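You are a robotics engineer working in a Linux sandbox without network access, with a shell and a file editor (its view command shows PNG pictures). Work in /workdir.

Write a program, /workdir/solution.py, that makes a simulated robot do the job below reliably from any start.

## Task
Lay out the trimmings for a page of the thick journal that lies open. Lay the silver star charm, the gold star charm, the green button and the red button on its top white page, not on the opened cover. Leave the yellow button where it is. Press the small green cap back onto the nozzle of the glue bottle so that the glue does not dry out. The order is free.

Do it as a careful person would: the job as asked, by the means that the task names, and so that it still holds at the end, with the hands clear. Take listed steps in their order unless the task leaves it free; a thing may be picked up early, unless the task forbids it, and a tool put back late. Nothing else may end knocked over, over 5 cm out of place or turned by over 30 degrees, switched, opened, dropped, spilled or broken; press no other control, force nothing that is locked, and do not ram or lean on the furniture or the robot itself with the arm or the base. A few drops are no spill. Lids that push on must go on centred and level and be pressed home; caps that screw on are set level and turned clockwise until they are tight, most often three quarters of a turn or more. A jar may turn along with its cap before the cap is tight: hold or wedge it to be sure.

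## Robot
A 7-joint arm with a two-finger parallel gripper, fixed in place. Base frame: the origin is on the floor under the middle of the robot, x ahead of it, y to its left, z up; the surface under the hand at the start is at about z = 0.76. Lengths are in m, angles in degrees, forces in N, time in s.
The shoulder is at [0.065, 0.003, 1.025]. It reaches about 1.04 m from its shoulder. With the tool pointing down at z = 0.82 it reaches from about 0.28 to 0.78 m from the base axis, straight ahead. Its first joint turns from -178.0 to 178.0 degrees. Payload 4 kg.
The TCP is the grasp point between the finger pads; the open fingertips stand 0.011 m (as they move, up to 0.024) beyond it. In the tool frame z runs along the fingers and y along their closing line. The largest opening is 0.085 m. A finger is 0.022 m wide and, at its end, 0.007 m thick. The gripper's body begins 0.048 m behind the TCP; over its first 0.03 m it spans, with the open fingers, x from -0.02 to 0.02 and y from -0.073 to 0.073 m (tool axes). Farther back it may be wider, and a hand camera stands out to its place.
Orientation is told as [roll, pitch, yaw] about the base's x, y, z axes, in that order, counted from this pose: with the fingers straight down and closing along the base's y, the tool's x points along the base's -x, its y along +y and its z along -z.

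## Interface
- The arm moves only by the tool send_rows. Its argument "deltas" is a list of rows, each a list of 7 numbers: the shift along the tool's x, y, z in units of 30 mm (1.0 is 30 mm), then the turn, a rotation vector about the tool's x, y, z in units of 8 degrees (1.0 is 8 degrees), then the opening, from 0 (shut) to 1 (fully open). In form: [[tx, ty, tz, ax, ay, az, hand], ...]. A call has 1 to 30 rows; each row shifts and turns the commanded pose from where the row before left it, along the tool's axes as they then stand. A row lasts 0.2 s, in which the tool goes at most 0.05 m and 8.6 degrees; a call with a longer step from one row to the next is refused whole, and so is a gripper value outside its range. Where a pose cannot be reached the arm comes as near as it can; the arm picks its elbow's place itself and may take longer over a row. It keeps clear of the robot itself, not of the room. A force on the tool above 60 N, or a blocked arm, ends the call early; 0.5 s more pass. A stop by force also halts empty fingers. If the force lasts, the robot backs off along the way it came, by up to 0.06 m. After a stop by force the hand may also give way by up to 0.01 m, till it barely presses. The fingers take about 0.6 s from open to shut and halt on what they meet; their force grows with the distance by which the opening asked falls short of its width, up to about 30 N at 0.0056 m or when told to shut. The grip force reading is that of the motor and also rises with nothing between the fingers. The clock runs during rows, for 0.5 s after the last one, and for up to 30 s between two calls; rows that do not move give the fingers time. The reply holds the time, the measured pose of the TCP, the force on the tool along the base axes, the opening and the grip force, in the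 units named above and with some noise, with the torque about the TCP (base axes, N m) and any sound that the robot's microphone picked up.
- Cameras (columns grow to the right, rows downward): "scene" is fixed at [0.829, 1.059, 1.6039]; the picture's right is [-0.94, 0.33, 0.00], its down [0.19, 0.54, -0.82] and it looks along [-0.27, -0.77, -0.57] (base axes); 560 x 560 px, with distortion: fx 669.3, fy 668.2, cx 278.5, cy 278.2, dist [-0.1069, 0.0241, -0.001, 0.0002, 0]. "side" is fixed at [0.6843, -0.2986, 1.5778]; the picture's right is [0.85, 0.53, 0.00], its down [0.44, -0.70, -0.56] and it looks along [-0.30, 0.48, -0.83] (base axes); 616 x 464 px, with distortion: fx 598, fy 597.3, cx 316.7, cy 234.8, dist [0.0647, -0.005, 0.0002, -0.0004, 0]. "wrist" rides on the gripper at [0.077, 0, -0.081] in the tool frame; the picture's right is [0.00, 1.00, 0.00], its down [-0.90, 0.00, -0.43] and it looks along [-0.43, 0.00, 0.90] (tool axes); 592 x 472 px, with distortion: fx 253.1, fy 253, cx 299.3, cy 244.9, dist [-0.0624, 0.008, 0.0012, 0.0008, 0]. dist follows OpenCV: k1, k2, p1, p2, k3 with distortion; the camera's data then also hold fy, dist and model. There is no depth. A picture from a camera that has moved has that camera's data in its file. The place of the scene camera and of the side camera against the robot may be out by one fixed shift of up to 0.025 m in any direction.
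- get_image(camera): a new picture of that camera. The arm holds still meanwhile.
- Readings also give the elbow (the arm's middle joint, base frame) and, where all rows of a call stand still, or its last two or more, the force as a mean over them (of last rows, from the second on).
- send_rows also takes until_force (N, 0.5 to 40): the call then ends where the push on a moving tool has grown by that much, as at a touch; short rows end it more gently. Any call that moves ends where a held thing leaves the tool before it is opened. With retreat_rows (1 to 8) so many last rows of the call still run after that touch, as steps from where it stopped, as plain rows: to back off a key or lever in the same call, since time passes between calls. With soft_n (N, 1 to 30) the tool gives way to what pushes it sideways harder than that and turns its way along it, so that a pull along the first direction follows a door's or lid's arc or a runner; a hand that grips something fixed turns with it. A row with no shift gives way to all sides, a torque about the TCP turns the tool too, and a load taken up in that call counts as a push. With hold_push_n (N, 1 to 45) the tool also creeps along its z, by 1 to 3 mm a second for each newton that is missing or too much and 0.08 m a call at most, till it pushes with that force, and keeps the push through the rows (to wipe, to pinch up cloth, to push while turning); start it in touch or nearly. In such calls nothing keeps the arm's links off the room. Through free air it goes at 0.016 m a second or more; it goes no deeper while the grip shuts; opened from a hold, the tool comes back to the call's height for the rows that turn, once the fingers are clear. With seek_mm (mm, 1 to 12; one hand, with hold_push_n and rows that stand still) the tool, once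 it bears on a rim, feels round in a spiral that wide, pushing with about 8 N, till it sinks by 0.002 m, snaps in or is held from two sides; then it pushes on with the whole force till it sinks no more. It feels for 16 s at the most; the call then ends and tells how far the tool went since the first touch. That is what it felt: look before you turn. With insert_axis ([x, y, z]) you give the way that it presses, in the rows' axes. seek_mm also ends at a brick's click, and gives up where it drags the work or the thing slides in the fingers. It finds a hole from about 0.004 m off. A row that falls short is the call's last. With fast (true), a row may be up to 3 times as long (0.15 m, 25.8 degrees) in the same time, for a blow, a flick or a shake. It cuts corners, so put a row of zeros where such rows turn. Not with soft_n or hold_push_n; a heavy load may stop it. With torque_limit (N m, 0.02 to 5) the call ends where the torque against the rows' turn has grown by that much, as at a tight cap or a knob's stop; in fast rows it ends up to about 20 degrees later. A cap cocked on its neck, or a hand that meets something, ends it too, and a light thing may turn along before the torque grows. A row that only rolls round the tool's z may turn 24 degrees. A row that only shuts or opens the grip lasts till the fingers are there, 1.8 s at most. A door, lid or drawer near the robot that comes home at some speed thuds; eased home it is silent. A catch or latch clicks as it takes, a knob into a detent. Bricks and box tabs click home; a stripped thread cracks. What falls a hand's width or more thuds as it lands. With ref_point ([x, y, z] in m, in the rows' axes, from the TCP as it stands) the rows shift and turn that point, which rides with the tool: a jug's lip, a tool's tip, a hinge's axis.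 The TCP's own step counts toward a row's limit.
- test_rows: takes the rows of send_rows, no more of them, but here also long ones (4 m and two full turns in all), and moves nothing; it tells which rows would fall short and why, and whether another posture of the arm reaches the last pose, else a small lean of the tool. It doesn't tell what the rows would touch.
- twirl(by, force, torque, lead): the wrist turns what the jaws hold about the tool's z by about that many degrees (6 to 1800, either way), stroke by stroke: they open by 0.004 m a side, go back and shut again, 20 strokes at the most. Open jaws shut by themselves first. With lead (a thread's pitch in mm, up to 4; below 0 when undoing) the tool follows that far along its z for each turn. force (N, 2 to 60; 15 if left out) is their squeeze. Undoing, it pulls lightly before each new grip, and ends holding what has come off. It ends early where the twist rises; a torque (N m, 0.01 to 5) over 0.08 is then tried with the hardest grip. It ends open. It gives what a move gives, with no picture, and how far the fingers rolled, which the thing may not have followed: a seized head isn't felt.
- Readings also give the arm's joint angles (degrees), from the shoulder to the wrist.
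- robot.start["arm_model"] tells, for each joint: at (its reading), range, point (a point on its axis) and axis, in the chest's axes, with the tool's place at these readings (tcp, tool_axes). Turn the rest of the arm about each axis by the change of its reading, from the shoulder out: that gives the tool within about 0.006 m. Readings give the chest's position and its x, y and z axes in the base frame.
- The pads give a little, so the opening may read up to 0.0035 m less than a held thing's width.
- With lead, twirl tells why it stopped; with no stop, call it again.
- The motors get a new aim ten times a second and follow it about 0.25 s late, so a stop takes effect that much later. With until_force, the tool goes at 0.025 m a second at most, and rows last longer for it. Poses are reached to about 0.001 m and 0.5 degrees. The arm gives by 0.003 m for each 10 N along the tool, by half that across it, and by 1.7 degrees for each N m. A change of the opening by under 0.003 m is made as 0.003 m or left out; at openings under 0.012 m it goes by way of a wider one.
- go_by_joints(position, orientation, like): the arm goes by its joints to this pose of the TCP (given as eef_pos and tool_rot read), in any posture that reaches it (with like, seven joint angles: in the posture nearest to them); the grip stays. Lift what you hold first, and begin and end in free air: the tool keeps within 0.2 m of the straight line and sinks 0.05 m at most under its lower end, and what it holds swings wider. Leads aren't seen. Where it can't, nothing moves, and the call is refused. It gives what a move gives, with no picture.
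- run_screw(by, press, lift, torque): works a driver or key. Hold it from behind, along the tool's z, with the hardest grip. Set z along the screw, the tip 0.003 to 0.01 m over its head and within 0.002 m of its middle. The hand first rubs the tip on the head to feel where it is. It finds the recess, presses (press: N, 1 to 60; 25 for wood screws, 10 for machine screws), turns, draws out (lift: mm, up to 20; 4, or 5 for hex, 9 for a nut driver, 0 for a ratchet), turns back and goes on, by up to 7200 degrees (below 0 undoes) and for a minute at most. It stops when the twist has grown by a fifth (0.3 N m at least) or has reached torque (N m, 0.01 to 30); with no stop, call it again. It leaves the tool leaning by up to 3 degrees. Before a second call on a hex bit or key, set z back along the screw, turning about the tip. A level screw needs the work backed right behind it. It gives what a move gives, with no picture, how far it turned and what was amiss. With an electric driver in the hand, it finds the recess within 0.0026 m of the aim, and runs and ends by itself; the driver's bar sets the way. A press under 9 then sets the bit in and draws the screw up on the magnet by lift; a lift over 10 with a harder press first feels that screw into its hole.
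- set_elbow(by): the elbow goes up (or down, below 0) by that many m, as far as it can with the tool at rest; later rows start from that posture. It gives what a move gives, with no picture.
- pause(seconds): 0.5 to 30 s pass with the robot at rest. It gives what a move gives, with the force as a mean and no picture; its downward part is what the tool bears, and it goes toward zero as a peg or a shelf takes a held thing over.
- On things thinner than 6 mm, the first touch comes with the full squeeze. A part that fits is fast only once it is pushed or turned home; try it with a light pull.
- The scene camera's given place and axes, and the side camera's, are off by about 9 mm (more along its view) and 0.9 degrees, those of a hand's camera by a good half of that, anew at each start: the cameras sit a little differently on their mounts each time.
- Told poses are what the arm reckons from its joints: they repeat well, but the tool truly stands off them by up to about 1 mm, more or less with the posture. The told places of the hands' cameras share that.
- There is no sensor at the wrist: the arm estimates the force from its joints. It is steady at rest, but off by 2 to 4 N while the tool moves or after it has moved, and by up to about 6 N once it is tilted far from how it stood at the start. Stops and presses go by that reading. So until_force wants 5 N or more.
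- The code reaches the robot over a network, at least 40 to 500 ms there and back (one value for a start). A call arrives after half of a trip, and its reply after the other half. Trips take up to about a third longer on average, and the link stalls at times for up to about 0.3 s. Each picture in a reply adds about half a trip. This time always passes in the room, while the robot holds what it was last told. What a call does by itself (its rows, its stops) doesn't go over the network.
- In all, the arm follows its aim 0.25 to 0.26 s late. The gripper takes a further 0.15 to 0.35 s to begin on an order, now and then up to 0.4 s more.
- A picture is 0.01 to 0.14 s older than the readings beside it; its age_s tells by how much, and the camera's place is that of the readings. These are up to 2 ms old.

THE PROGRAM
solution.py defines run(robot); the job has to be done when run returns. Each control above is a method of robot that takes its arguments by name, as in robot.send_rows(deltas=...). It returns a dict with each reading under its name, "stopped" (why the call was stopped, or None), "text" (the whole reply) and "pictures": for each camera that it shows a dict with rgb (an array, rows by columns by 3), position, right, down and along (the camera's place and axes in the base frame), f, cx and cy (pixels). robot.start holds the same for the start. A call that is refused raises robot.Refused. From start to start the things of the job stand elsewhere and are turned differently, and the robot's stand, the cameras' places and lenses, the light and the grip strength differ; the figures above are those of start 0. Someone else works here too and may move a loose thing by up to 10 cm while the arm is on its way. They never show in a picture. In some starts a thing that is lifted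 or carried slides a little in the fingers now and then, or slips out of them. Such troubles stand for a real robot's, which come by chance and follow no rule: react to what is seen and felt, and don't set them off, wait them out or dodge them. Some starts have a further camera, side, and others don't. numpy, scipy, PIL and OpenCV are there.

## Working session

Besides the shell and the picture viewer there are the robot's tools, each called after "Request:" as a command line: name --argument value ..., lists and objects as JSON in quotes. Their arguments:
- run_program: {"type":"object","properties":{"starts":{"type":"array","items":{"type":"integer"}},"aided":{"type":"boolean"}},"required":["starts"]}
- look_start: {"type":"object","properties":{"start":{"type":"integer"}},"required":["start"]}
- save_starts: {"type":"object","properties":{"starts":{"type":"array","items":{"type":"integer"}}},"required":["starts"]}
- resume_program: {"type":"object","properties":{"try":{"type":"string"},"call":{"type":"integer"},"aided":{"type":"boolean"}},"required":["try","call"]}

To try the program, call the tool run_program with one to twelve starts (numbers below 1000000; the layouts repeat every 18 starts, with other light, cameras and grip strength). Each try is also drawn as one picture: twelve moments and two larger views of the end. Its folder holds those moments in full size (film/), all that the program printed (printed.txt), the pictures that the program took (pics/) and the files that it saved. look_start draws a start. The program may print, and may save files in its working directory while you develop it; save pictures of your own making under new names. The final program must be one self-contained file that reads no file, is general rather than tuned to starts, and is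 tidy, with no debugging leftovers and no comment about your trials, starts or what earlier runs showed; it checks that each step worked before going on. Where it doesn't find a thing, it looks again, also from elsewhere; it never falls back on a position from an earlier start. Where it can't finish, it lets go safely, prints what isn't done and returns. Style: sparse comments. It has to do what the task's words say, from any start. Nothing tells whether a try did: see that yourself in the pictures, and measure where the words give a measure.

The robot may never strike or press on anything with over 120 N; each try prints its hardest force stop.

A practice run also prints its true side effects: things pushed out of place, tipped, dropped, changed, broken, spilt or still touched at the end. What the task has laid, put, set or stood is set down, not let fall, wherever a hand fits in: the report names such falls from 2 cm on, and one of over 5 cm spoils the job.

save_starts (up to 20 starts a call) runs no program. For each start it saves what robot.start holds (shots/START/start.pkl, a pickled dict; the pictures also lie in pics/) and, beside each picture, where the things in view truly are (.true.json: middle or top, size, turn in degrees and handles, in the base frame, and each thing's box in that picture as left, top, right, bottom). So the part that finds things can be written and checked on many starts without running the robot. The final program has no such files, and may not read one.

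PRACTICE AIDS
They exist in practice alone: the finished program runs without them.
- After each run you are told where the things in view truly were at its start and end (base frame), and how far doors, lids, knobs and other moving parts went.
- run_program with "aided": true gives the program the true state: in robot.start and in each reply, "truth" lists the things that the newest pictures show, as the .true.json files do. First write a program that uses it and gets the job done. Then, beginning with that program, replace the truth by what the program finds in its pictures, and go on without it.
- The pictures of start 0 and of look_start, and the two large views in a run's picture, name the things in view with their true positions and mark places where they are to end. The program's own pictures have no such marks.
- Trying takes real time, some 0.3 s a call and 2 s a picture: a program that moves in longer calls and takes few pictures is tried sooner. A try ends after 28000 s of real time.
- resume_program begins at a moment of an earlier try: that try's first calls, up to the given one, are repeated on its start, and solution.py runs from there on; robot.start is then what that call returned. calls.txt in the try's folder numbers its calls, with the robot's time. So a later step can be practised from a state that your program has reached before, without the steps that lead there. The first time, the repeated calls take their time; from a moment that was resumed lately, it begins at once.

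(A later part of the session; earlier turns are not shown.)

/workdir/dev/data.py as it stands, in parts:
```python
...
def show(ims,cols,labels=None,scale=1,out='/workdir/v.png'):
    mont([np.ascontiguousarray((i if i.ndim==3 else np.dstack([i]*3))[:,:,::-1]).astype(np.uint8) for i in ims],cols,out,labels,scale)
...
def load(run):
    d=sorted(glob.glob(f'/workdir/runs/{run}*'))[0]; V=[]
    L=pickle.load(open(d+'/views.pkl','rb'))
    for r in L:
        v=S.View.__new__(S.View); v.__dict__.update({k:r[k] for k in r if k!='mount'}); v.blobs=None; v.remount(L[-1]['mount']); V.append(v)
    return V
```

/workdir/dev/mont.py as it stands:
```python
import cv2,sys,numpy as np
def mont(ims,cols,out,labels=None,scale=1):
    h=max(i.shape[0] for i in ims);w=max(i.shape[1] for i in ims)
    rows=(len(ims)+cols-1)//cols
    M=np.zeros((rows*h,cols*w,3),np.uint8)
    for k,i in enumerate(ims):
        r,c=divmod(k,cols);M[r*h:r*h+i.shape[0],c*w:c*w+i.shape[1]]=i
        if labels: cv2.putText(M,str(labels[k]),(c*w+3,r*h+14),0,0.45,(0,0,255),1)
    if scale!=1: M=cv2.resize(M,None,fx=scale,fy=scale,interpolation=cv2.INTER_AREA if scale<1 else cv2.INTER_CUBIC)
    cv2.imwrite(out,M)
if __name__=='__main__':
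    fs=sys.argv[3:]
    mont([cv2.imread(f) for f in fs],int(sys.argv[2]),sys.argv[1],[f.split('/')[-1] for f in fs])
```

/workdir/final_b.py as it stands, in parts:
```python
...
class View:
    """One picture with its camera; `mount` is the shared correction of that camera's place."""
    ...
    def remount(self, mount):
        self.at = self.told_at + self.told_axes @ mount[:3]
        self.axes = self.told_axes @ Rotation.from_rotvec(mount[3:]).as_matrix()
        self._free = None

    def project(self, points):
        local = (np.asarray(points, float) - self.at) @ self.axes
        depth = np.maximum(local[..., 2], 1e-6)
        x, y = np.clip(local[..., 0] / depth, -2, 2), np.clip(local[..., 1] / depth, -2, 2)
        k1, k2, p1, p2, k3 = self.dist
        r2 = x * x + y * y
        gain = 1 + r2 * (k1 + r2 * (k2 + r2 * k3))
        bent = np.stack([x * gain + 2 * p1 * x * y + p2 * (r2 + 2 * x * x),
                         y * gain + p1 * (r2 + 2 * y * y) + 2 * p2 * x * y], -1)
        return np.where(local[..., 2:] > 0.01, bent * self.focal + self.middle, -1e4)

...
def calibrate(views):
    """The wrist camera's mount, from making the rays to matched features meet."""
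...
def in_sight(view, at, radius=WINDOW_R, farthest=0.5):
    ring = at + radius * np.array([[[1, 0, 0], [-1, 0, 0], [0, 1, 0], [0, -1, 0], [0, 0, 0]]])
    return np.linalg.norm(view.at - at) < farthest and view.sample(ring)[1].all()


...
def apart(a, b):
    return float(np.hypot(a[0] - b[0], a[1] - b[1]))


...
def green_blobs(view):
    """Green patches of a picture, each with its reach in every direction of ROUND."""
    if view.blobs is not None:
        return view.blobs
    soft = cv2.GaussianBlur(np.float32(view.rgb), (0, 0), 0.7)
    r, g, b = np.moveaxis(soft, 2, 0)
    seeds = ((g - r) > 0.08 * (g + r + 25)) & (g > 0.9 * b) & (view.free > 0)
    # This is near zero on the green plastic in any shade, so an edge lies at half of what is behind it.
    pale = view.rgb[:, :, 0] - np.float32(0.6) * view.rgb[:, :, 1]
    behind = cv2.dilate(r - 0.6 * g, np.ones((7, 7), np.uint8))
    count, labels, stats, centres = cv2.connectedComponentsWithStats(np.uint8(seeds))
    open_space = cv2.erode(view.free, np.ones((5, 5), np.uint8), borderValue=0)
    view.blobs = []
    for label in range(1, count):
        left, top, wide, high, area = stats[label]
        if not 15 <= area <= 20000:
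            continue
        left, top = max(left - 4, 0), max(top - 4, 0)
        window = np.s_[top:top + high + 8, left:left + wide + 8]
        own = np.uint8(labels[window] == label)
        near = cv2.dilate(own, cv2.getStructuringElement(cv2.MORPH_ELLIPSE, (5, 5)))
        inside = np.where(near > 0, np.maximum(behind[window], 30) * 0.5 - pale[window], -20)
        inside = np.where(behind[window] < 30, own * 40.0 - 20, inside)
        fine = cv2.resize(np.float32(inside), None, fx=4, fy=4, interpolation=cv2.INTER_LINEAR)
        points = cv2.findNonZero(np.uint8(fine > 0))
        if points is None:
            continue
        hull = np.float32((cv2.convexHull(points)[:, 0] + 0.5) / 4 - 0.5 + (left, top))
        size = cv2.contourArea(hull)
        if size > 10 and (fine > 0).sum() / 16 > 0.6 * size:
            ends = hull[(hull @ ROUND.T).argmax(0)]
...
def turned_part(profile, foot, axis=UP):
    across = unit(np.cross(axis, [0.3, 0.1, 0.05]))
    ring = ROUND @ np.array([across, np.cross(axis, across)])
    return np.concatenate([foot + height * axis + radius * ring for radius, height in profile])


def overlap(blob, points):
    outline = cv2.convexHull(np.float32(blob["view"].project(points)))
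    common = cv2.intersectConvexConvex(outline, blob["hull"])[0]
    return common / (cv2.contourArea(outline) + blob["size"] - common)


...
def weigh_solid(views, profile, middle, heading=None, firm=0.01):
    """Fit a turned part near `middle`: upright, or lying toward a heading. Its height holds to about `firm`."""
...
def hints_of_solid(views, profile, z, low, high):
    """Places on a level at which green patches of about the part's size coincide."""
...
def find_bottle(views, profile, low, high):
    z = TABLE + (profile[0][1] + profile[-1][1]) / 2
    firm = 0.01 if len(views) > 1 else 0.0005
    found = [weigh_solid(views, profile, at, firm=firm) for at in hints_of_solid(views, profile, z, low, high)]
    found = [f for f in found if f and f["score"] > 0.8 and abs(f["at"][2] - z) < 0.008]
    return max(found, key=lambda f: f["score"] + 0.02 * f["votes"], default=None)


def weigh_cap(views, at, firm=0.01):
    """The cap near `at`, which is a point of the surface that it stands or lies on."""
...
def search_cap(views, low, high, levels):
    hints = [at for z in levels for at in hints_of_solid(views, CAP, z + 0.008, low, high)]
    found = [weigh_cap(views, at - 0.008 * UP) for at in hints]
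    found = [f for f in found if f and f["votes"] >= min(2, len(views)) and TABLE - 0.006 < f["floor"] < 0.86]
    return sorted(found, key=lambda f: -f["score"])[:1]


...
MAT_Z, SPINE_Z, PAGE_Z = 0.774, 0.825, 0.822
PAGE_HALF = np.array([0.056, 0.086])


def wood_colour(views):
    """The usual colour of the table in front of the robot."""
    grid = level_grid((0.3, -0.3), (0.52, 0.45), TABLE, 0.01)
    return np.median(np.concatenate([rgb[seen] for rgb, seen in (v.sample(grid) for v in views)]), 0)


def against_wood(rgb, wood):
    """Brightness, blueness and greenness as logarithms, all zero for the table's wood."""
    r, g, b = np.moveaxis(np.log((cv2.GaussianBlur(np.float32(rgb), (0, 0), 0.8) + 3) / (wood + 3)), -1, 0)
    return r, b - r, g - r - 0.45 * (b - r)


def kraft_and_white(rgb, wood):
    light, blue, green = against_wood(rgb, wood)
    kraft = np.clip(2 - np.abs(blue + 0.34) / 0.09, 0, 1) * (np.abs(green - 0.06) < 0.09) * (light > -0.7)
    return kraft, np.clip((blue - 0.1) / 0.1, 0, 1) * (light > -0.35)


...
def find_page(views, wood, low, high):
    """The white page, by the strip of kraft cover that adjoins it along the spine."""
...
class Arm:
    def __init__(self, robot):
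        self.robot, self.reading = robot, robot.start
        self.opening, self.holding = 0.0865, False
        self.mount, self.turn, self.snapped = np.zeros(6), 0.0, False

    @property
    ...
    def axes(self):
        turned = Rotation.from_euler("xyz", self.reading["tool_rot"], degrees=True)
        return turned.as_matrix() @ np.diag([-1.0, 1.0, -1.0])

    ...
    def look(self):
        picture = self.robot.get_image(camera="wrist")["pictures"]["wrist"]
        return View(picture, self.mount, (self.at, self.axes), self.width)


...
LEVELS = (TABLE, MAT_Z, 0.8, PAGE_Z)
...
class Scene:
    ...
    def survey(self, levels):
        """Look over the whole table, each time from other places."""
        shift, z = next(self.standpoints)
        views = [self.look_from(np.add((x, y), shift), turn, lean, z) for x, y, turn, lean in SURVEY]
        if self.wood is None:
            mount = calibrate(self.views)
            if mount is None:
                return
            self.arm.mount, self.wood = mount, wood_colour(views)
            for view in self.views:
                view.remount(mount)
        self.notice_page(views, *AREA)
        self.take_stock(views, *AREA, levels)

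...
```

Request:
run_program --starts '[56,57,58,59,60,61]'

```text
start 56: the program ran to its end; ended at 280 s after 167 calls; force stops 0; side effects: none; picture: runs/032_start56/film.png
truly, at the start (base frame, m): star charm middle [0.482, -0.186, 0.761], turned 9.0 degrees; journal's first page top [0.715, 0.171, 0.822], turned -142.0 degrees; button middle [0.474, -0.112, 0.762], turned -71.0 degrees; button middle [0.386, -0.248, 0.762], turned -161.0 degrees; star charm middle [0.294, 0.028, 0.761], turned 99.0 degrees; glue bottle middle [0.366, 0.039, 0.845], turned -74.0 degrees; glue cap middle [0.42, -0.105, 0.771], turned -90.0 degrees; seahorse chipboard shape middle [0.61, -0.001, 0.775], turned -90.0 degrees; sailing boat chipboard shape middle [0.598, -0.067, 0.775], turned -90.0 degrees; lighthouse chipboard shape middle [0.612, -0.03, 0.775], turned -90.0 degrees; kelp chipboard shape middle [0.6, -0.11, 0.775], turned -90.0 degrees; jellyfish chipboard shape middle [0.705, -0.008, 0.775], turned -90.0 degrees; first journal insert middle [0.72, 0.176, 0.817], turned to -0.0 degrees (shut 0.0, open 180.0); starfish sticker middle [0.621, -0.192, 0.774], its own corners [[0.601, -0.166, 0.774], [0.601, -0.218, 0.774], [0.651, -0.218, 0.774], [0.651, -0.166, 0.774]], 100% lying open; chipboard backing board middle [0.717, -0.052, 0.773], turned -90.0 degrees; second journal insert middle [0.72, 0.174, 0.806], turned to -0.0 degrees (shut 0.0, open 175.0)
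truly, at the end (base frame, m): star charm middle [0.666, 0.194, 0.824], turned 4.0 degrees; journal's first page top [0.715, 0.171, 0.822], turned -142.0 degrees; button middle [0.701, 0.222, 0.824], turned -72.0 degrees; button middle [0.724, 0.12, 0.824], turned -157.0 degrees; star charm middle [0.692, 0.161, 0.824], turned 97.0 degrees; glue bottle middle [0.365, 0.039, 0.845], turned -74.0 degrees; glue cap middle [0.365, 0.039, 0.922], turned -71.0 degrees; seahorse chipboard shape middle [0.61, -0.001, 0.775], turned -90.0 degrees; lighthouse chipboard shape middle [0.612, -0.03, 0.775], turned -90.0 degrees; sailing boat chipboard shape middle [0.598, -0.067, 0.775], turned -90.0 degrees; first journal insert middle [0.72, 0.176, 0.817], turned to -0.0 degrees (shut 0.0, open 180.0); second journal insert middle [0.72, 0.174, 0.806], turned to -0.0 degrees (shut 0.0, open 175.0); kelp chipboard shape middle [0.6, -0.11, 0.775], turned -90.0 degrees; third journal insert middle [0.718, 0.172, 0.794], turned to -0.0 degrees (shut 0.0, open 160.0); journal middle [0.715, 0.178, 0.78], turned -157.0 degrees; jellyfish chipboard shape middle [0.705, -0.008, 0.775], turned -90.0 degrees
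truly, parts that move: first journal insert turns from 0 (shut) to 180 (open) degrees: -0 at the start, -0 to -0 on the way, -0 at the end; second journal insert turns from 0 (shut) to 175 (open) degrees: -0 at the start, -0 to -0 on the way, -0 at the end; third journal insert turns from 0 (shut) to 160 (open) degrees: -0 at the start, -0 to -0 on the way, -0 at the end; journal cover turns from 0 (shut) to 190 (open) degrees: 186 at the start, 186 to 186 on the way, 186 at the end; trinket box lid turns from 0 (shut) to 110 (open) degrees: -0 at the start, -0 to -0 on the way, -0 at the end
done

start 57: the program ran to its end; ended at 265 s after 173 calls; force stops 0; side effects: none; picture: runs/032_start57/film.png
truly, at the start (base frame, m): star charm middle [0.458, -0.118, 0.761], turned -75.0 degrees; journal's first page top [0.746, 0.143, 0.834], turned 106.0 degrees; button middle [0.372, -0.253, 0.762], turned -134.0 degrees; button middle [0.392, -0.37, 0.762], turned -21.0 degrees; star charm middle [0.35, -0.155, 0.761], turned 45.0 degrees; glue bottle middle [0.428, 0.2, 0.845], turned 29.0 degrees; glue cap middle [0.42, -0.081, 0.771], turned -90.0 degrees; button middle [0.485, -0.231, 0.762], turned -90.0 degrees; sailing boat chipboard shape middle [0.598, -0.117, 0.775], turned -90.0 degrees; kelp chipboard shape middle [0.6, -0.161, 0.775], turned -90.0 degrees; lighthouse chipboard shape middle [0.612, -0.08, 0.775], turned -90.0 degrees; seahorse chipboard shape middle [0.61, -0.051, 0.775], turned -90.0 degrees; starfish sticker middle [0.621, -0.242, 0.774], its own corners [[0.601, -0.216, 0.774], [0.601, -0.268, 0.774], [0.651, -0.268, 0.774], [0.651, -0.216, 0.774]], 100% lying open; kelp sticker middle [0.593, -0.304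, 0.774], its own corners [[0.579, -0.275, 0.774], [0.579, -0.332, 0.774], [0.607, -0.332, 0.774], [0.607, -0.275, 0.774]], 100% lying open; fair winds sticker middle [0.626, -0.304, 0.774], its own corners [[0.614, -0.275, 0.774], [0.614, -0.332, 0.774], [0.638, -0.332, 0.774], [0.638, -0.275, 0.774]], 100% lying open; jellyfish chipboard shape middle [0.705, -0.058, 0.775], turned -90.0 degrees
truly, at the end (base frame, m): star charm middle [0.705, 0.108, 0.824], turned -75.0 degrees; journal's first page top [0.745, 0.146, 0.822], turned 106.0 degrees; button middle [0.751, 0.122, 0.824], turned -140.0 degrees; button middle [0.735, 0.167, 0.824], turned -18.0 degrees; star charm middle [0.696, 0.154, 0.824], turned 48.0 degrees; glue bottle middle [0.428, 0.2, 0.845], turned 29.0 degrees; glue cap middle [0.428, 0.2, 0.922], turned -129.0 degrees; seahorse chipboard shape middle [0.61, -0.051, 0.775], turned -90.0 degrees; lighthouse chipboard shape middle [0.612, -0.08, 0.775], turned -90.0 degrees; first journal insert middle [0.747, 0.139, 0.817], turned to -0.0 degrees (shut 0.0, open 180.0); sailing boat chipboard shape middle [0.598, -0.117, 0.775], turned -90.0 degrees; second journal insert middle [0.745, 0.14, 0.806], turned to -0.0 degrees (shut 0.0, open 175.0); third journal insert middle [0.744, 0.143, 0.794], turned to -0.0 degrees (shut 0.0, open 160.0); journal middle [0.751, 0.143, 0.78], turned 91.0 degrees; kelp chipboard shape middle [0.6, -0.161, 0.775], turned -90.0 degrees; jellyfish chipboard shape middle [0.705, -0.058, 0.775], turned -90.0 degrees
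truly, parts that move: first journal insert turns from 0 (shut) to 180 (open) degrees: 10.7 at the start, -0 to 10.7 on the way, -0 at the end; second journal insert turns from 0 (shut) to 175 (open) degrees: -0 at the start, -0 to -0 on the way, -0 at the end; third journal insert turns from 0 (shut) to 160 (open) degrees: -0 at the start, -0 to -0 on the way, -0 at the end; journal cover turns from 0 (shut) to 190 (open) degrees: 190 at the start, 190 to 190 on the way, 190 at the end; trinket box lid turns from 0 (shut) to 110 (open) degrees: -0 at the start, -0 to -0 on the way, -0 at the end
cap: it slipped from the fingers
done

start 58: the program ran to its end; ended at 279 s after 164 calls; force stops 0; side effects: none; picture: runs/032_start58/film.png
truly, at the start (base frame, m): star charm middle [0.354, 0.165, 0.761], turned 37.0 degrees; journal's first page top [0.716, 0.124, 0.835], turned -74.0 degrees; button middle [0.519, 0.105, 0.762], turned -31.0 degrees; button middle [0.439, 0.008, 0.762], turned -95.0 degrees; star charm middle [0.4, 0.305, 0.761], turned -91.0 degrees; glue bottle middle [0.365, 0.466, 0.845], turned 13.0 degrees; button middle [0.431, -0.08, 0.762], turned -90.0 degrees; kelp sticker middle [0.593, -0.254, 0.774], its own corners [[0.579, -0.225, 0.774], [0.579, -0.282, 0.774], [0.607, -0.282, 0.774], [0.607, -0.225, 0.774]], 100% lying open; kelp chipboard shape middle [0.6, -0.111, 0.775], turned -90.0 degrees; starfish sticker middle [0.621, -0.192, 0.774], its own corners [[0.601, -0.166, 0.774], [0.601, -0.218, 0.774], [0.651, -0.218, 0.774], [0.651, -0.166, 0.774]], 100% lying open; fair winds sticker middle [0.626, -0.254, 0.774], its own corners [[0.614, -0.225, 0.774], [0.614, -0.282, 0.774], [0.638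, -0.282, 0.774], [0.638, -0.225, 0.774]], 100% lying open; sailing boat chipboard shape middle [0.598, -0.067, 0.775], turned -90.0 degrees
truly, at the end (base frame, m): star charm middle [0.723, 0.102, 0.824], turned 41.0 degrees; journal's first page top [0.716, 0.121, 0.822], turned -74.0 degrees; button middle [0.678, 0.088, 0.824], turned -46.0 degrees; button middle [0.663, 0.135, 0.824], turned -92.0 degrees; star charm middle [0.712, 0.143, 0.824], turned -89.0 degrees; glue bottle middle [0.365, 0.467, 0.845], turned 13.0 degrees; seahorse chipboard shape middle [0.61, -0.001, 0.775], turned -90.0 degrees; button middle [0.431, -0.08, 0.762], turned -90.0 degrees; lighthouse chipboard shape middle [0.612, -0.03, 0.775], turned -90.0 degrees; first journal insert middle [0.714, 0.127, 0.817], turned to -0.0 degrees (shut 0.0, open 180.0); sailing boat chipboard shape middle [0.598, -0.067, 0.775], turned -90.0 degrees; second journal insert middle [0.716, 0.126, 0.806], turned to -0.0 degrees (shut 0.0, open 175.0); journal cover middle [0.687, 0.24, 0.81], turned to 190.0 degrees (shut 0.0, open 190.0); third journal insert middle [0.718, 0.124, 0.794], turned to -0.0 degrees (shut 0.0, open 160.0); kelp chipboard shape middle [0.6, -0.111, 0.775], turned -90.0 degrees; journal middle [0.711, 0.123, 0.78], turned -90.0 degrees
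truly, parts that move: first journal insert turns from 0 (shut) to 180 (open) degrees: 11.5 at the start, -0 to 11.5 on the way, -0 at the end; second journal insert turns from 0 (shut) to 175 (open) degrees: -0 at the start, -0 to -0 on the way, -0 at the end; third journal insert turns from 0 (shut) to 160 (open) degrees: -0 at the start, -0 to -0 on the way, -0 at the end; journal cover turns from 0 (shut) to 190 (open) degrees: 190 at the start, 190 to 190 on the way, 190 at the end; trinket box lid turns from 0 (shut) to 110 (open) degrees: -0 at the start, -0 to -0 on the way, -0 at the end
star: it slipped from the fingers
star: it was not caught
done

start 59: the program ran to its end; ended at 264 s after 152 calls; force stops 0; side effects: none; picture: runs/032_start59/film.png
truly, at the start (base frame, m): star charm middle [0.431, 0.108, 0.761], turned -100.0 degrees; journal's first page top [0.704, 0.222, 0.838], turned -27.0 degrees; button middle [0.474, 0.432, 0.762], turned -4.0 degrees; button middle [0.501, 0.026, 0.762], turned 18.0 degrees; star charm middle [0.369, 0.478, 0.761], turned 20.0 degrees; glue bottle middle [0.53, 0.447, 0.845], turned 134.0 degrees; first journal insert middle [0.699, 0.224, 0.832], turned to 14.1 degrees (shut 0.0, open 180.0); button middle [0.535, 0.097, 0.762], turned -90.0 degrees; journal cover middle [0.602, 0.279, 0.796], turned to 190.0 degrees (shut 0.0, open 190.0); glue cap middle [0.47, 0.247, 0.771], turned -90.0 degrees; second journal insert middle [0.704, 0.224, 0.806], turned to -0.0 degrees (shut 0.0, open 175.0); third journal insert middle [0.707, 0.223, 0.794], turned to -0.0 degrees (shut 0.0, open 160.0); journal middle [0.702, 0.218, 0.78], turned -43.0 degrees; seahorse chipboard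 shape middle [0.66, -0.001, 0.775], turned -90.0 degrees; lighthouse chipboard shape middle [0.662, -0.03, 0.775], turned -90.0 degrees; sailing boat chipboard shape middle [0.648, -0.067, 0.775], turned -90.0 degrees
truly, at the end (base frame, m): star charm middle [0.704, 0.167, 0.824], turned -114.0 degrees; journal's first page top [0.708, 0.22, 0.822], turned -27.0 degrees; button middle [0.728, 0.204, 0.824], turned 6.0 degrees; button middle [0.687, 0.231, 0.824], turned 21.0 degrees; star charm middle [0.663, 0.192, 0.824], turned 19.0 degrees; glue bottle middle [0.53, 0.447, 0.845], turned 134.0 degrees; button middle [0.535, 0.097, 0.762], turned -90.0 degrees; journal cover middle [0.6, 0.28, 0.81], turned to 190.0 degrees (shut 0.0, open 190.0); seahorse chipboard shape middle [0.66, -0.001, 0.775], turned -90.0 degrees; first journal insert middle [0.702, 0.223, 0.817], turned to -0.0 degrees (shut 0.0, open 180.0); lighthouse chipboard shape middle [0.662, -0.03, 0.775], turned -90.0 degrees; second journal insert middle [0.704, 0.224, 0.806], turned to -0.0 degrees (shut 0.0, open 175.0); sailing boat chipboard shape middle [0.648, -0.067, 0.775], turned -90.0 degrees; glue cap middle [0.53, 0.447, 0.922], turned 17.0 degrees; third journal insert middle [0.707, 0.223, 0.794], turned to -0.0 degrees (shut 0.0, open 160.0); journal middle [0.702, 0.218, 0.78], turned -43.0 degrees
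truly, parts that move: first journal insert turns from 0 (shut) to 180 (open) degrees: 14.1 at the start, -0 to 14.1 on the way, -0 at the end; journal cover turns from 0 (shut) to 190 (open) degrees: 190 at the start, 190 to 190 on the way, 190 at the end; second journal insert turns from 0 (shut) to 175 (open) degrees: -0 at the start, -0 to -0 on the way, -0 at the end; third journal insert turns from 0 (shut) to 160 (open) degrees: -0 at the start, -0 to -0 on the way, -0 at the end; trinket box lid turns from 0 (shut) to 110 (open) degrees: -0 at the start, -0 to -0 on the way, -0 at the end
red button: it slipped from the fingers
done

start 60: the program ran to its end; ended at 341 s after 215 calls; force stops 0; side effects: none; picture: runs/032_start60/film.png
truly, at the start (base frame, m): star charm middle [0.303, 0.282, 0.761], turned -94.0 degrees; journal's first page top [0.715, 0.074, 0.835], turned -74.0 degrees; button middle [0.315, -0.036, 0.762], turned -138.0 degrees; button middle [0.513, 0.001, 0.762], turned 91.0 degrees; star charm middle [0.349, 0.008, 0.761], turned -143.0 degrees; glue bottle middle [0.432, 0.341, 0.845], turned -79.0 degrees; glue cap middle [0.42, 0.108, 0.771], turned -90.0 degrees; eraser middle [0.57, 0.45, 0.766], turned -70.0 degrees
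truly, at the end (base frame, m): star charm middle [0.679, 0.04, 0.824], turned -93.0 degrees; journal's first page top [0.716, 0.071, 0.822], turned -74.0 degrees; button middle [0.723, 0.05, 0.824], turned -144.0 degrees; button middle [0.711, 0.095, 0.824], turned 89.0 degrees; star charm middle [0.663, 0.086, 0.824], turned -125.0 degrees; glue bottle middle [0.433, 0.341, 0.845], turned -79.0 degrees; glue cap middle [0.433, 0.341, 0.922], turned 172.0 degrees; button middle [0.485, -0.042, 0.762], turned -90.0 degrees; journal cover middle [0.686, 0.19, 0.81], turned to 190.0 degrees (shut 0.0, open 190.0); seahorse chipboard shape middle [0.61, -0.051, 0.775], turned -90.0 degrees; first journal insert middle [0.714, 0.077, 0.817], turned to -0.0 degrees (shut 0.0, open 180.0); second journal insert middle [0.716, 0.077, 0.806], turned to -0.0 degrees (shut 0.0, open 175.0); lighthouse chipboard shape middle [0.612, -0.08, 0.775], turned -90.0 degrees; third journal insert middle [0.718, 0.074, 0.794], turned to -0.0 degrees (shut 0.0, open 160.0); sailing boat chipboard shape middle [0.598, -0.117, 0.775], turned -90.0 degrees; journal middle [0.711, 0.074, 0.78], turned -90.0 degrees
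truly, parts that move: first journal insert turns from 0 (shut) to 180 (open) degrees: 11.5 at the start, -0 to 11.5 on the way, -0 at the end; journal cover turns from 0 (shut) to 190 (open) degrees: 190 at the start, 190 to 190 on the way, 190 at the end; second journal insert turns from 0 (shut) to 175 (open) degrees: -0 at the start, -0 to -0 on the way, -0 at the end; third journal insert turns from 0 (shut) to 160 (open) degrees: -0 at the start, -0 to -0 on the way, -0 at the end; trinket box lid turns from 0 (shut) to 110 (open) degrees: -0 at the start, -0 to -0 on the way, -0 at the end
star: it slipped from the fingers
green button: it slipped from the fingers
cap: it did not go over the nozzle
done

start 61: the program ran to its end; ended at 771 s after 301 calls; force stops 0; side effects: none; picture: runs/032_start61/film.png
truly, at the start (base frame, m): star charm middle [0.493, 0.176, 0.761], turned 148.0 degrees; journal's first page top [0.77, 0.183, 0.835], turned -60.0 degrees; button middle [0.352, -0.059, 0.762], turned -24.0 degrees; button middle [0.517, -0.238, 0.762], turned -148.0 degrees; star charm middle [0.536, -0.066, 0.761], turned -39.0 degrees; glue bottle middle [0.421, 0.184, 0.845], turned -35.0 degrees; journal cover middle [0.714, 0.288, 0.799], turned to 190.0 degrees (shut 0.0, open 190.0); first journal insert middle [0.767, 0.188, 0.829], turned to 11.3 degrees (shut 0.0, open 180.0); second journal insert middle [0.77, 0.186, 0.806], turned to -0.0 degrees (shut 0.0, open 175.0); glue cap middle [0.47, -0.046, 0.771], turned -90.0 degrees; third journal insert middle [0.772, 0.184, 0.794], turned to -0.0 degrees (shut 0.0, open 160.0)
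truly, at the end (base frame, m): star charm middle [0.741, 0.142, 0.824], turned 111.0 degrees; journal's first page top [0.772, 0.18, 0.822], turned -60.0 degrees; button middle [0.781, 0.162, 0.824], turned -29.0 degrees; button middle [0.76, 0.203, 0.824], turned -4.0 degrees; star charm middle [0.72, 0.18, 0.824], turned -40.0 degrees; glue bottle middle [0.421, 0.184, 0.845], turned -35.0 degrees; glue cap middle [0.47, -0.046, 0.771], turned -90.0 degrees; seahorse chipboard shape middle [0.66, -0.001, 0.775], turned -90.0 degrees; lighthouse chipboard shape middle [0.662, -0.03, 0.775], turned -90.0 degrees; sailing boat chipboard shape middle [0.648, -0.067, 0.775], turned -90.0 degrees; kelp chipboard shape middle [0.65, -0.111, 0.775], turned -90.0 degrees; journal cover middle [0.713, 0.289, 0.81], turned to 190.0 degrees (shut 0.0, open 190.0); first journal insert middle [0.768, 0.186, 0.817], turned to -0.0 degrees (shut 0.0, open 180.0); second journal insert middle [0.77, 0.186, 0.806], turned to -0.0 degrees (shut 0.0, open 175.0); third journal insert middle [0.772, 0.184, 0.794], turned to -0.0 degrees (shut 0.0, open 160.0); button middle [0.535, -0.196, 0.762], turned -90.0 degrees
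truly, parts that move: journal cover turns from 0 (shut) to 190 (open) degrees: 190 at the start, 190 to 190 on the way, 190 at the end; first journal insert turns from 0 (shut) to 180 (open) degrees: 11.3 at the start, -0 to 11.3 on the way, -0 at the end; second journal insert turns from 0 (shut) to 175 (open) degrees: -0 at the start, -0 to -0 on the way, -0 at the end; third journal insert turns from 0 (shut) to 160 (open) degrees: -0 at the start, -0 to -0 on the way, -0 at the end; trinket box lid turns from 0 (shut) to 110 (open) degrees: -0 at the start, -0 to -0 on the way, -0 at the end
star: it slipped from the fingers
green button: it is not where it was
cap: it was not found
cap: it was not found
cap: it was not found
cap: it was not found
not done: cap
```

```bash
cd /workdir/dev && cat >> data.py <<'E'
import json
def from_pics(run,n=None):
    d=sorted(glob.glob(f'/workdir/runs/{run}*'))[0]; V=[]
    M=Rot.from_matrix(np.array([[0,1,0],[-0.902,0,-0.431],[-0.431,0,0.902]]).T).as_matrix()
    for f in sorted(glob.glob(d+'/pics/*wrist.json'))[1:][:n]:
        p=json.load(open(f)); p['rgb']=cv2.imread(f[:-4]+'png')[:,:,::-1]
        A=np.array([p['right'],p['down'],p['along']]).T@M.T
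        v=S.View(p,np.zeros(6),(np.array(p['position'])-A@[0.077,0,-0.081],A),0.085); v.name=f[-14:-11]; V.append(v)
    m=S.calibrate(V[:11])
    for v in V: v.remount(m)
    return V
E
cat > t_c61.py <<'E'
from data import *
V=from_pics('032_start61',11)
at=np.array([0.47,-0.046,0.7705]); ims=[];lab=[]
for v in V:
    if not S.in_sight(v,at,0.006,0.55): continue
    p=v.project(at); c=v.rgb[int(p[1])-15:int(p[1])+15,int(p[0])-15:int(p[0])+15]
    if c.shape[:2]!=(30,30): continue
    near=[b for b in S.green_blobs(v) if np.linalg.norm(b['middle']-p)<12]
    soft=cv2.GaussianBlur(np.float32(c),(0,0),0.7); k=soft[10:20,10:20].reshape(-1,3); k=k[k[:,0].argmin()]
    seeds=(((soft[...,1]-soft[...,0])>0.08*(soft[...,1]+soft[...,0]+25))&(soft[...,1]>0.9*soft[...,2])).sum()
    print(v.name,'dist',round(np.linalg.norm(v.at-at),2),'darkest',k.round(),'seeds',seeds,[(round(b['size']),round(S.overlap(b,S.turned_part(S.CAP,at-0.0105*S.UP)),2)) for b in near])
    ims.append(cv2.resize(c,None,fx=6,fy=6,interpolation=cv2.INTER_NEAREST)); lab.append(v.name)
print(S.wood_colour(V), S.hints_of_solid(V,S.CAP,0.768,*S.AREA)); print(S.weigh_solid(V,S.CAP,at))
show(ims,5,lab)
E
python t_c61.py
```

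```text
007 dist 0.37 darkest [98. 94. 69.] seeds 0 []
009 dist 0.44 darkest [54. 67. 46.] seeds 3 []
012 dist 0.4 darkest [50. 63. 44.] seeds 20 [(60, 0.68)]
017 dist 0.37 darkest [61. 60. 40.] seeds 0 []
019 dist 0.49 darkest [52. 49. 30.] seeds 0 []
027 dist 0.42 darkest [56. 64. 43.] seeds 0 []
[221. 159. 116.] [array([ 0.5161, -0.2353,  0.768 ]), array([ 0.4698, -0.0453,  0.768 ])]
{'at': array([ 0.4698, -0.0445,  0.7687]), 'heading': None, 'votes': 1, 'score': 0.17043941949553063}
```

View /workdir/v.png

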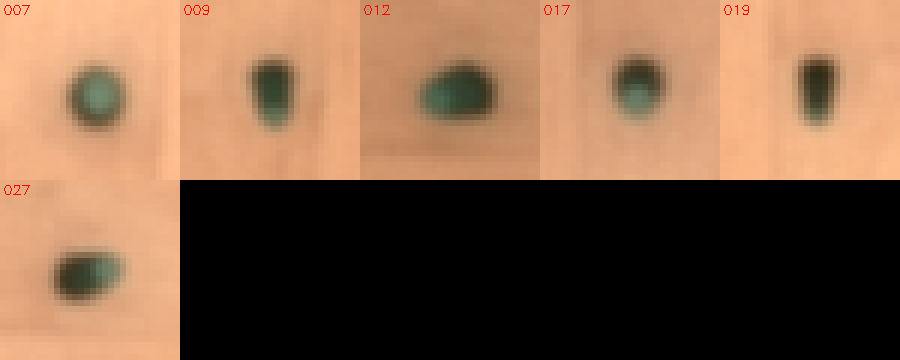

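```bash
cd /workdir/dev && nproc && cat > t_cache.py <<'E'
from data import *
from multiprocessing import Pool
def one(d):
    n=os.path.basename(d)
    try:
        V=from_pics(n,11)
        return n,V,S.wood_colour(V)
    except Exception as e: return None
if __name__=='__main__':
    cv2.setNumThreads(1)
    ds={}
    for d in sorted(glob.glob('/workdir/runs/0[123]*')):
        if int(os.path.basename(d)[:3]) in (23,24,26) or len(glob.glob(d+'/pics/*wrist.json'))<12: continue
        ds[int(d.split('start')[1])]=d
    with Pool(4) as p: R=[r for r in p.map(one,[ds[k] for k in sorted(ds)]) if r]
    pickle.dump(R,open('surv.pkl','wb'))
    W=np.array([r[2] for r in R]); print(len(R))
    print('r/g',np.sort(W[:,0]/W[:,1]).round(2)); print('b/g',np.sort(W[:,2]/W[:,1]).round(2)); print('g',np.sort(W[:,1]))
    print([r[0][9:] for r in sorted(R,key=lambda r:r[2][0]/r[2][1])])
E
time python t_cache.py
```

```text
2
38
r/g [1.11 1.12 1.13 1.14 1.14 1.14 1.14 1.15 1.15 1.15 1.16 1.16 1.16 1.16 1.16 1.16 1.16 1.16 1.17 1.17 1.17 1.17 1.18 1.18 1.18 1.18 1.18 1.19 1.19 1.19 1.19 1.19 1.19 1.2  1.22 1.23 1.24 1.39]
b/g [0.73 0.78 0.79 0.79 0.8  0.8  0.8  0.81 0.81 0.81 0.81 0.82 0.82 0.82 0.82 0.82 0.82 0.82 0.82 0.82 0.83 0.83 0.83 0.83 0.83 0.84 0.84 0.84 0.85 0.85 0.85 0.85 0.85 0.86 0.86 0.86 0.87 0.89]
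g [144. 152. 159. 160. 164. 165. 169. 173. 173. 177. 178. 178. 178. 178. 179. 180. 181. 181. 182. 185. 185. 185. 187. 187. 187. 188. 192. 193. 194. 195. 195. 195. 195. 196. 197. 203. 204. 211.]
['44', '54', '41', '60', '48', '10', '40', '50', '8', '3', '4', '12', '51', '49', '59', '62', '45', '55', '57', '1', '11', '53', '9', '5', '47', '37', '42', '39', '2', '38', '56', '7', '43', '36', '46', '52', '58', '61']
real	1m0.410s
user	1m51.905s
sys	0m4.539s
```

```bash
cd /workdir && python - <<'E'
def sub(f,a,b):
    f='src/'+f+'.py'; s=open(f).read(); assert s.count(a)==1,(f,a,s.count(a)); open(f,'w').write(s.replace(a,b))
sub('b_view','''    def project(self, points):''','''    def balance(self, gains):
        self.rgb, self.blobs = np.uint8(np.minimum(self.rgb * gains + 0.5, 255)), None

    def project(self, points):''')
sub('e_page','''def against_wood(rgb, wood):''','''def white_balance(wood):
    """Gains that take out the camera's colour cast."""
    gains = WOOD_HUE / wood
    return gains / gains.min()


def against_wood(rgb, wood):''')
sub('e_page','''PAGE_HALF = np.array([0.056, 0.086])
''','''PAGE_HALF = np.array([0.056, 0.086])
WOOD_HUE = np.array([1.17, 1.0, 0.82])
''')
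sub('f_arm','''        self.mount, self.turn, self.snapped = np.zeros(6), 0.0, False
''','''        self.turn, self.snapped = 0.0, False
        self.mount, self.gains = np.zeros(6), np.ones(3)
''')
sub('f_arm','''        return View(picture, self.mount, (self.at, self.axes), self.width)
''','''        view = View(picture, self.mount, (self.at, self.axes), self.width)
        view.balance(self.gains)
        return view
''')
sub('h_scene','''            self.arm.mount, self.wood = mount, wood_colour(views)
            for view in self.views:
                view.remount(mount)
''','''            self.arm.mount, self.arm.gains = mount, white_balance(wood_colour(views))
            for view in self.views:
                view.remount(mount)
                view.balance(self.arm.gains)
            self.wood = wood_colour(views)
''')
E
cd dev; cat > t_stress.py <<'E'
from data import *
from multiprocessing import Pool
import copy
R=pickle.load(open('surv.pkl','rb'))
def degrade(V,mode,rng):
    g=np.ones(3); sat=1; blur=0; noise=0; chroma=0; gam=1
    if 'warm' in mode: g*=[1.1,0.93,0.82]
    if 'cold' in mode: g*=[0.84,0.97,1.1]
    if 'green' in mode: g*=[0.92,1.06,0.92]
    if 'pink' in mode: g*=[1.03,0.9,1.03]
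    if 'dark' in mode: g*=0.55; noise=4
    if 'bright' in mode: g*=1.25
    if 'pale' in mode: sat=0.75
    if 'vivid' in mode: sat=1.3
    if 'soft' in mode: blur=0.7; chroma=1.0
    if 'grain' in mode: noise=6
    out=[]
    for v in V:
        v=copy.copy(v); im=np.float32(v.rgb); y=im@np.float32([.3,.59,.11]); c=im-y[...,None]
        if chroma: c=cv2.GaussianBlur(c,(0,0),chroma)
        im=(y[...,None]+sat*c)*np.float32(g)
        if blur: im=cv2.GaussianBlur(im,(0,0),blur)
        if noise: im+=rng.normal(0,noise,im.shape)
        v.rgb=np.uint8(np.clip(im+.5,0,255)); v.blobs=None; out.append(v)
    return out
def prep(k,mode):
    n,V,w=R[k]; V=degrade(V,mode,np.random.default_rng(k))
    if 'raw' not in mode:
        g=S.white_balance(S.wood_colour(V))
        for v in V: v.balance(g)
    return n,V
def solid(a):
    cv2.setNumThreads(1); n,V=prep(*a)
    c=S.search_cap(V,*S.AREA,S.LEVELS[:1]); b=S.find_bottle(V,S.COLLAR,*S.AREA)
    return n[9:],(c[0]['score'],c[0]['at'],c[0]['heading'] is None,c[0]['votes']) if c else None,b and (b['score'],b['at'])
if __name__=='__main__':
    step=int(sys.argv[1]); ks=list(range(len(R)))[::-1][1::step] if step>1 else range(len(R))
    with Pool(2) as p:
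        ref=p.map(solid,[(k,'') for k in ks])
        for mode in sys.argv[2:]:
            r=ref if mode=='-' else p.map(solid,[(k,mode) for k in ks])
            bad=[x[0]+('' if not x[1] else '?') for x,y in zip(r,ref) if not x[1] or not x[1][2] or y[1] and S.apart(x[1][1],y[1][1])>0.004]
            print(f'{mode:12}','cap bad',len(bad),bad[:12],'scores',np.percentile([x[1][0] for x in r if x[1]] or [0],[0,10,50]).round(2),'| bottle bad',[x[0] for x in r if not x[2]],np.percentile([x[2][0] for x in r if x[2]] or [0],[0,50]).round(2),flush=True)
E
time python t_stress.py 1 raw - warm cold green pink dark bright pale vivid soft grain
```

```text
raw          cap bad 1 ['61'] scores [0.77 0.84 0.91] | bottle bad [] [0.89 0.97]
-            cap bad 0 [] scores [0.76 0.83 0.9 ] | bottle bad [] [0.9  0.96]
warm         cap bad 0 [] scores [0.76 0.83 0.91] | bottle bad [] [0.91 0.96]
cold         cap bad 0 [] scores [0.75 0.82 0.91] | bottle bad [] [0.91 0.96]
green        cap bad 0 [] scores [0.75 0.83 0.9 ] | bottle bad [] [0.91 0.96]
pink         cap bad 0 [] scores [0.76 0.82 0.91] | bottle bad [] [0.91 0.97]
dark         cap bad 1 ['62'] scores [0.76 0.82 0.9 ] | bottle bad [] [0.92 0.97]
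bright       cap bad 11 ['11', '36', '38', '40', '43', '49', '52', '56', '60', '61', '62'] scores [0.77 0.79 0.89] | bottle bad ['40'] [0.88 0.95]
pale         cap bad 15 ['5', '11', '36', '37', '38', '39', '40', '43', '46', '47', '49', '52'] scores [0.76 0.81 0.85] | bottle bad [] [0.9  0.95]
vivid        cap bad 0 [] scores [0.83 0.88 0.93] | bottle bad [] [0.92 0.97]
soft         cap bad 7 ['11', '37', '38', '43', '52', '61', '62'] scores [0.76 0.77 0.86] | bottle bad [] [0.91 0.96]
grain        cap bad 0 [] scores [0.75 0.84 0.9 ] | bottle bad [] [0.92 0.97]
real	3m2.683s
user	5m48.368s
sys	0m1.976s
```

```bash
cd /workdir && python - <<'E'
def sub(f,a,b):
    f='src/'+f+'.py'; s=open(f).read(); assert s.count(a)==1,(f,a,s.count(a)); open(f,'w').write(s.replace(a,b))
sub('d_solid','''    seeds = ((g - r) > 0.08 * (g + r + 25)) & (g > 0.9 * b) & (view.free > 0)
''','''    green = (g - r) / (g + r + 25)
    # A small patch takes on some of the colour around it, so on the wood a dark and faintly green one will do.
    around = np.float32(cv2.medianBlur(view.rgb, 25))
    faint = (green > 0) & (around[:, :, 0] > 1.08 * around[:, :, 1]) & (r < 0.72 * around[:, :, 0])
    seeds = ((green > 0.08) | faint) & (g > 0.9 * b) & (view.free > 0)
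''')
E
cd dev; time python t_stress.py 1 - dark bright pale soft soft+pale vivid
```

```text
-            cap bad 0 [] scores [0.79 0.84 0.91] | bottle bad [] [0.91 0.96]
dark         cap bad 0 [] scores [0.84 0.88 0.92] | bottle bad [] [0.92 0.97]
bright       cap bad 10 ['11', '36', '38', '40', '43', '52', '56', '60', '61', '62'] scores [0.77 0.79 0.89] | bottle bad ['40'] [0.88 0.95]
pale         cap bad 2 ['61', '62'] scores [0.77 0.82 0.88] | bottle bad [] [0.91 0.95]
soft         cap bad 2 ['61', '62'] scores [0.79 0.81 0.87] | bottle bad [] [0.9  0.96]
soft+pale    cap bad 6 ['36', '37', '38', '52', '61', '62'] scores [0.76 0.77 0.83] | bottle bad [] [0.89 0.94]
vivid        cap bad 0 [] scores [0.84 0.88 0.93] | bottle bad [] [0.92 0.97]
real	2m42.184s
user	5m10.262s
sys	0m2.283s
```

```bash
cd /workdir && python - <<'E'
def sub(f,a,b):
    f='src/'+f+'.py'; s=open(f).read(); assert s.count(a)==1,(f,a,s.count(a)); open(f,'w').write(s.replace(a,b))
sub('d_solid','''        inside = np.where(near > 0, np.maximum(behind[window], 30) * 0.5 - pale[window], -20)
''','''        edge = (np.maximum(behind[window], 30) + max(np.percentile(pale[window][own > 0], 20), 0)) / 2
        inside = np.where(near > 0, edge - pale[window], -20)
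''')
sub('d_solid','''    # This is near zero on the green plastic in any shade, so an edge lies at half of what is behind it.
''','''    # This is low on the green plastic in any shade, so an edge lies halfway up to what is behind it.
''')
sub('e_page','''    gains = WOOD_HUE / wood
    return''','''    gains = WOOD_HUE / wood
    if wood[0] > 248:
        # An overexposed red is truly higher than it reads.
        gains[0] = min(gains[:2])
    return''')
E
cd dev; time python t_stress.py 1 - dark bright pale soft soft+pale vivid grain+pale
```

```text
-            cap bad 0 [] scores [0.87 0.89 0.93] | bottle bad [] [0.91 0.96]
dark         cap bad 0 [] scores [0.86 0.9  0.92] | bottle bad [] [0.92 0.97]
bright       cap bad 0 [] scores [0.76 0.82 0.92] | bottle bad [] [0.91 0.96]
pale         cap bad 0 [] scores [0.87 0.89 0.93] | bottle bad [] [0.92 0.96]
soft         cap bad 0 [] scores [0.87 0.89 0.92] | bottle bad [] [0.91 0.96]
soft+pale    cap bad 0 [] scores [0.86 0.88 0.92] | bottle bad [] [0.92 0.96]
vivid        cap bad 0 [] scores [0.87 0.89 0.93] | bottle bad [] [0.92 0.97]
grain+pale   cap bad 0 [] scores [0.86 0.89 0.92] | bottle bad [] [0.91 0.97]
real	4m27.636s
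user	8m31.633s
sys	0m2.450s
```

```bash
cd /workdir/dev && cat ../src_v4/*.py > old.py && cat > t_close.py <<'E'
from t_stress import *
import old as O, re
def phantom(k):
    cv2.setNumThreads(1); n,V=prep(k,'')
    hints=[at for z in S.LEVELS for at in S.hints_of_solid(V,S.CAP,z+0.008,*S.AREA)]
    f=[x for x in (S.weigh_cap(V,at-0.008*S.UP) for at in hints) if x and x['votes']>=2 and S.TABLE-0.006<x['floor']<0.86]
    f.sort(key=lambda x:-x['score']); return n[9:],len(hints),[(x['at'].round(3).tolist(),round(x['score'],2)) for x in f if S.apart(x['at'],f[0]['at'])>0.02]
def close(d):
    cv2.setNumThreads(1); out=[]
    V=load(os.path.basename(d)); g=S.white_balance(S.wood_colour(V[:11])); L=open(d+'/log.txt').read().split('\n')
    for a,b in zip(L,L[1:]):
        m=re.match(r'\s+look (\d+)',a)
        if not m: continue
        v=V[int(m[1])]; w=copy.copy(v); w.balance(g); v.blobs=None
        if v.at[2]>1.09 or v.axes[2,2]>-0.5: continue
        if b.startswith('  bottle True'):
            o=O.find_bottle([v],S.COLLAR,*S.AREA); n=S.find_bottle([w],S.COLLAR,*S.AREA); c=S.find_bottle([w],S.CAPPED,*S.AREA)
            if o: out.append(('collar',n and 1000*S.apart(o['at'],n['at']),o['score'],n and n['score'],c and c['score']))
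        if b.startswith('DONE check_cap'):
            o=O.find_bottle([v],S.CAPPED,*S.AREA); n=S.find_bottle([w],S.CAPPED,*S.AREA)
            if o: out.append(('capped',n and 1000*S.apart(o['at'],n['at']),o['score'],n and n['score'],None))
        if b.startswith('  again cap ('):
            p=v.tool[0]+0.023*v.tool[1][:,2]; z=p[2]-0.05
            r=[]
            for M,x in((O,v),(S,w)):
                f=[M.weigh_cap([x],np.array([*h[:2],z]),0.0003) for h in M.hints_of_solid([x],S.CAP,z+0.01,p[:2]-0.02,p[:2]+0.02)]
                r.append(max(filter(None,f),key=lambda f:f['score'],default=None))
            o,n=r
            if o: out.append(('cap',n and 1000*S.apart(o['at'],n['at']),o['score'],n and n['score'],None))
    return out
if __name__=='__main__':
    with Pool(2) as p:
        r=p.map(phantom,range(0,len(R),2)); print('hints',[x[1] for x in r]); print([(x[0],x[2]) for x in r if x[2]])
        ds=[d for d in sorted(glob.glob('/workdir/runs/0[123]*')) if os.path.exists(d+'/views.pkl') and os.path.exists(d+'/log.txt')]
        r=sum(p.map(close,ds),[])
    for k in('collar','capped','cap'):
        x=[y for y in r if y[0]==k]; ok=[y for y in x if y[1] is not None]
        print(k,len(x),'lost',len(x)-len(ok),'shift mm',np.percentile([y[1] for y in ok],[50,100]).round(2),'old',np.percentile([y[2] for y in ok],[0,50]).round(2),'new',np.percentile([y[3] for y in ok],[0,50]).round(2),'as capped',[round(y[4],2) for y in ok if y[4]])
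E
time python t_close.py
```

```text
hints [42, 32, 48, 57, 59, 33, 48, 44, 40, 28, 53, 31, 27, 34, 52, 42, 67, 54, 28]
[]
collar 12 lost 0 shift mm [0.08 0.49] old [0.83 0.97] new [0.83 0.97] as capped [0.81, 0.8, 0.82, 0.82, 0.81]
capped 19 lost 0 shift mm [0.06 0.36] old [0.89 0.94] new [0.89 0.94] as capped []
cap 20 lost 0 shift mm [0.05 0.31] old [0.87 0.95] new [0.87 0.95] as capped []
real	1m29.352s
user	2m47.151s
sys	0m5.035s
```

```bash
cd /workdir/dev && cat > t_stress2.py <<'E'
from t_stress import *
def page(a):
    cv2.setNumThreads(1); n,V=prep(*a); p=S.find_page(V,S.wood_colour(V),*S.AREA)
    return n[9:],p
if __name__=='__main__':
    ks=[k for k,r in enumerate(R) if r[0][9:] in ('44','54','41','60','37','46','52','58','61','62')]
    with Pool(2) as p:
        ref=p.map(page,[(k,'') for k in ks])
        for mode in sys.argv[1:]:
            r=ref if mode=='-' else p.map(page,[(k,mode) for k in ks])
            print(f'{mode:12}',[(round(x[1]['score'],2) if S.apart(x[1]['at'],y[1]['at'])<0.006 else f"off{x[1]['score']:.2f}") if x[1] else None for x,y in zip(r,ref)],flush=True)
E
time python t_stress2.py - dark bright pale vivid warm cold grain
```

```text
-            [0.9, 0.95, 0.96, 0.96, 0.96, 0.98, 0.95, 0.94, 0.96, 0.96]
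dark         [0.91, 0.94, 0.94, 0.96, 0.96, 0.97, 0.95, 0.94, 0.96, 0.96]
bright       [0.73, 0.94, 0.92, 0.96, 0.96, 0.96, 0.95, 0.83, 0.95, 0.8]
pale         [0.48, 0.71, 0.61, 0.82, 0.81, 0.72, 0.8, 0.7, 0.74, 0.68]
vivid        [0.96, 0.92, 0.96, 0.74, 0.64, 0.98, 0.68, 0.93, 0.53, 0.95]
warm         [0.9, 0.95, 0.96, 0.96, 0.96, 0.98, 0.95, 0.94, 0.96, 0.96]
cold         [0.89, 0.95, 0.96, 0.96, 0.96, 0.97, 0.95, 0.94, 0.96, 0.95]
grain        [0.9, 0.95, 0.95, 0.96, 0.96, 0.98, 0.95, 0.94, 0.96, 0.96]
real	5m7.061s
user	8m2.716s
sys	0m48.422s
```

```bash
cd /workdir && cmp solution.py final_b.py && diff <(cat src_v4/*.py) <(cat src/*.py) | grep -c '^[<>]' && python - <<'E'
def sub(f,a,b):
    f='src/'+f+'.py'; s=open(f).read(); assert s.count(a)==1,(f,a,s.count(a)); open(f,'w').write(s.replace(a,b))
sub('e_page','''    kraft = np.clip(2 - np.abs(blue + 0.34) / 0.09, 0, 1) * (np.abs(green - 0.06) < 0.09) * (light > -0.7)
''','''    kraft = np.interp(blue, [-0.75, -0.62, -0.21, -0.14], [0, 1, 1, 0]) * (np.abs(green - 0.06) < 0.1) * (light > -0.7)
''')
E
cd dev; cat > t_capped.py <<'E'
from t_stress import *
import re
def fit(v,prof,at):
    z=S.TABLE+(prof[0][1]+prof[-1][1])/2
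    f=S.weigh_solid([v],prof,np.array([at[0],at[1],z]),firm=0.0005); return round(f['score'],2) if f else 0
def close(d):
    cv2.setNumThreads(1); out=[]
    V=load(os.path.basename(d)); g=S.white_balance(S.wood_colour(V[:11])); L=open(d+'/log.txt').read().split('\n')
    for a,b in zip(L,L[1:]):
        m=re.match(r'\s+look (\d+)',a)
        if not m: continue
        v=V[int(m[1])]; v.balance(g)
        if v.at[2]>1.09 or v.axes[2,2]>-0.5: continue
        for tag,key,prof in(('bare','  bottle True',S.COLLAR),('capped','DONE check_cap',S.CAPPED)):
            if b.startswith(key):
                f=S.find_bottle([v],prof,*S.AREA)
                if f: out.append((tag,fit(v,S.COLLAR,f['at']),fit(v,S.CAPPED,f['at'])))
    return out
if __name__=='__main__':
    ds=[d for d in sorted(glob.glob('/workdir/runs/0[123]*')) if os.path.exists(d+'/views.pkl') and os.path.exists(d+'/log.txt')]
    with Pool(2) as p: r=sum(p.map(close,ds),[])
    for t in('bare','capped'): print(t,[x[1:] for x in r if x[0]==t])
E
python t_capped.py; time python t_stress2.py - bright pale vivid
```

```text
35
bare [(0.97, 0.72), (0.98, 0.79), (0.9, 0.8), (0.91, 0.82), (0.96, 0.79), (0.83, 0.7), (0.98, 0.81), (0.98, 0.78), (0.93, 0.81), (0.98, 0.77), (0.98, 0.77), (0.97, 0.63)]
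capped [(0.71, 0.95), (0.71, 0.91), (0.79, 0.98), (0.79, 0.98), (0.8, 0.97), (0.7, 0.89), (0.73, 0.91), (0.71, 0.92), (0.76, 0.94), (0.79, 0.96), (0.75, 0.93), (0.78, 0.95), (0.77, 0.93), (0.73, 0.94), (0.8, 0.95), (0.79, 0.97), (0.75, 0.96), (0.75, 0.94), (0.75, 0.94)]
-            [0.96, 0.96, 0.96, 0.96, 0.96, 0.98, 0.95, 0.94, 0.96, 0.97]
bright       [0.85, 0.95, 0.93, 0.96, 0.95, 0.97, 0.95, 0.91, 0.95, 0.95]
pale         ['off0.66', 0.9, 0.83, 0.95, 0.95, 0.94, 0.95, 0.9, 0.93, 0.9]
vivid        [0.96, 0.96, 0.96, 0.96, 0.95, 0.98, 0.95, 0.94, 0.95, 0.96]
real	2m26.396s
user	3m48.147s
sys	0m23.529s
```

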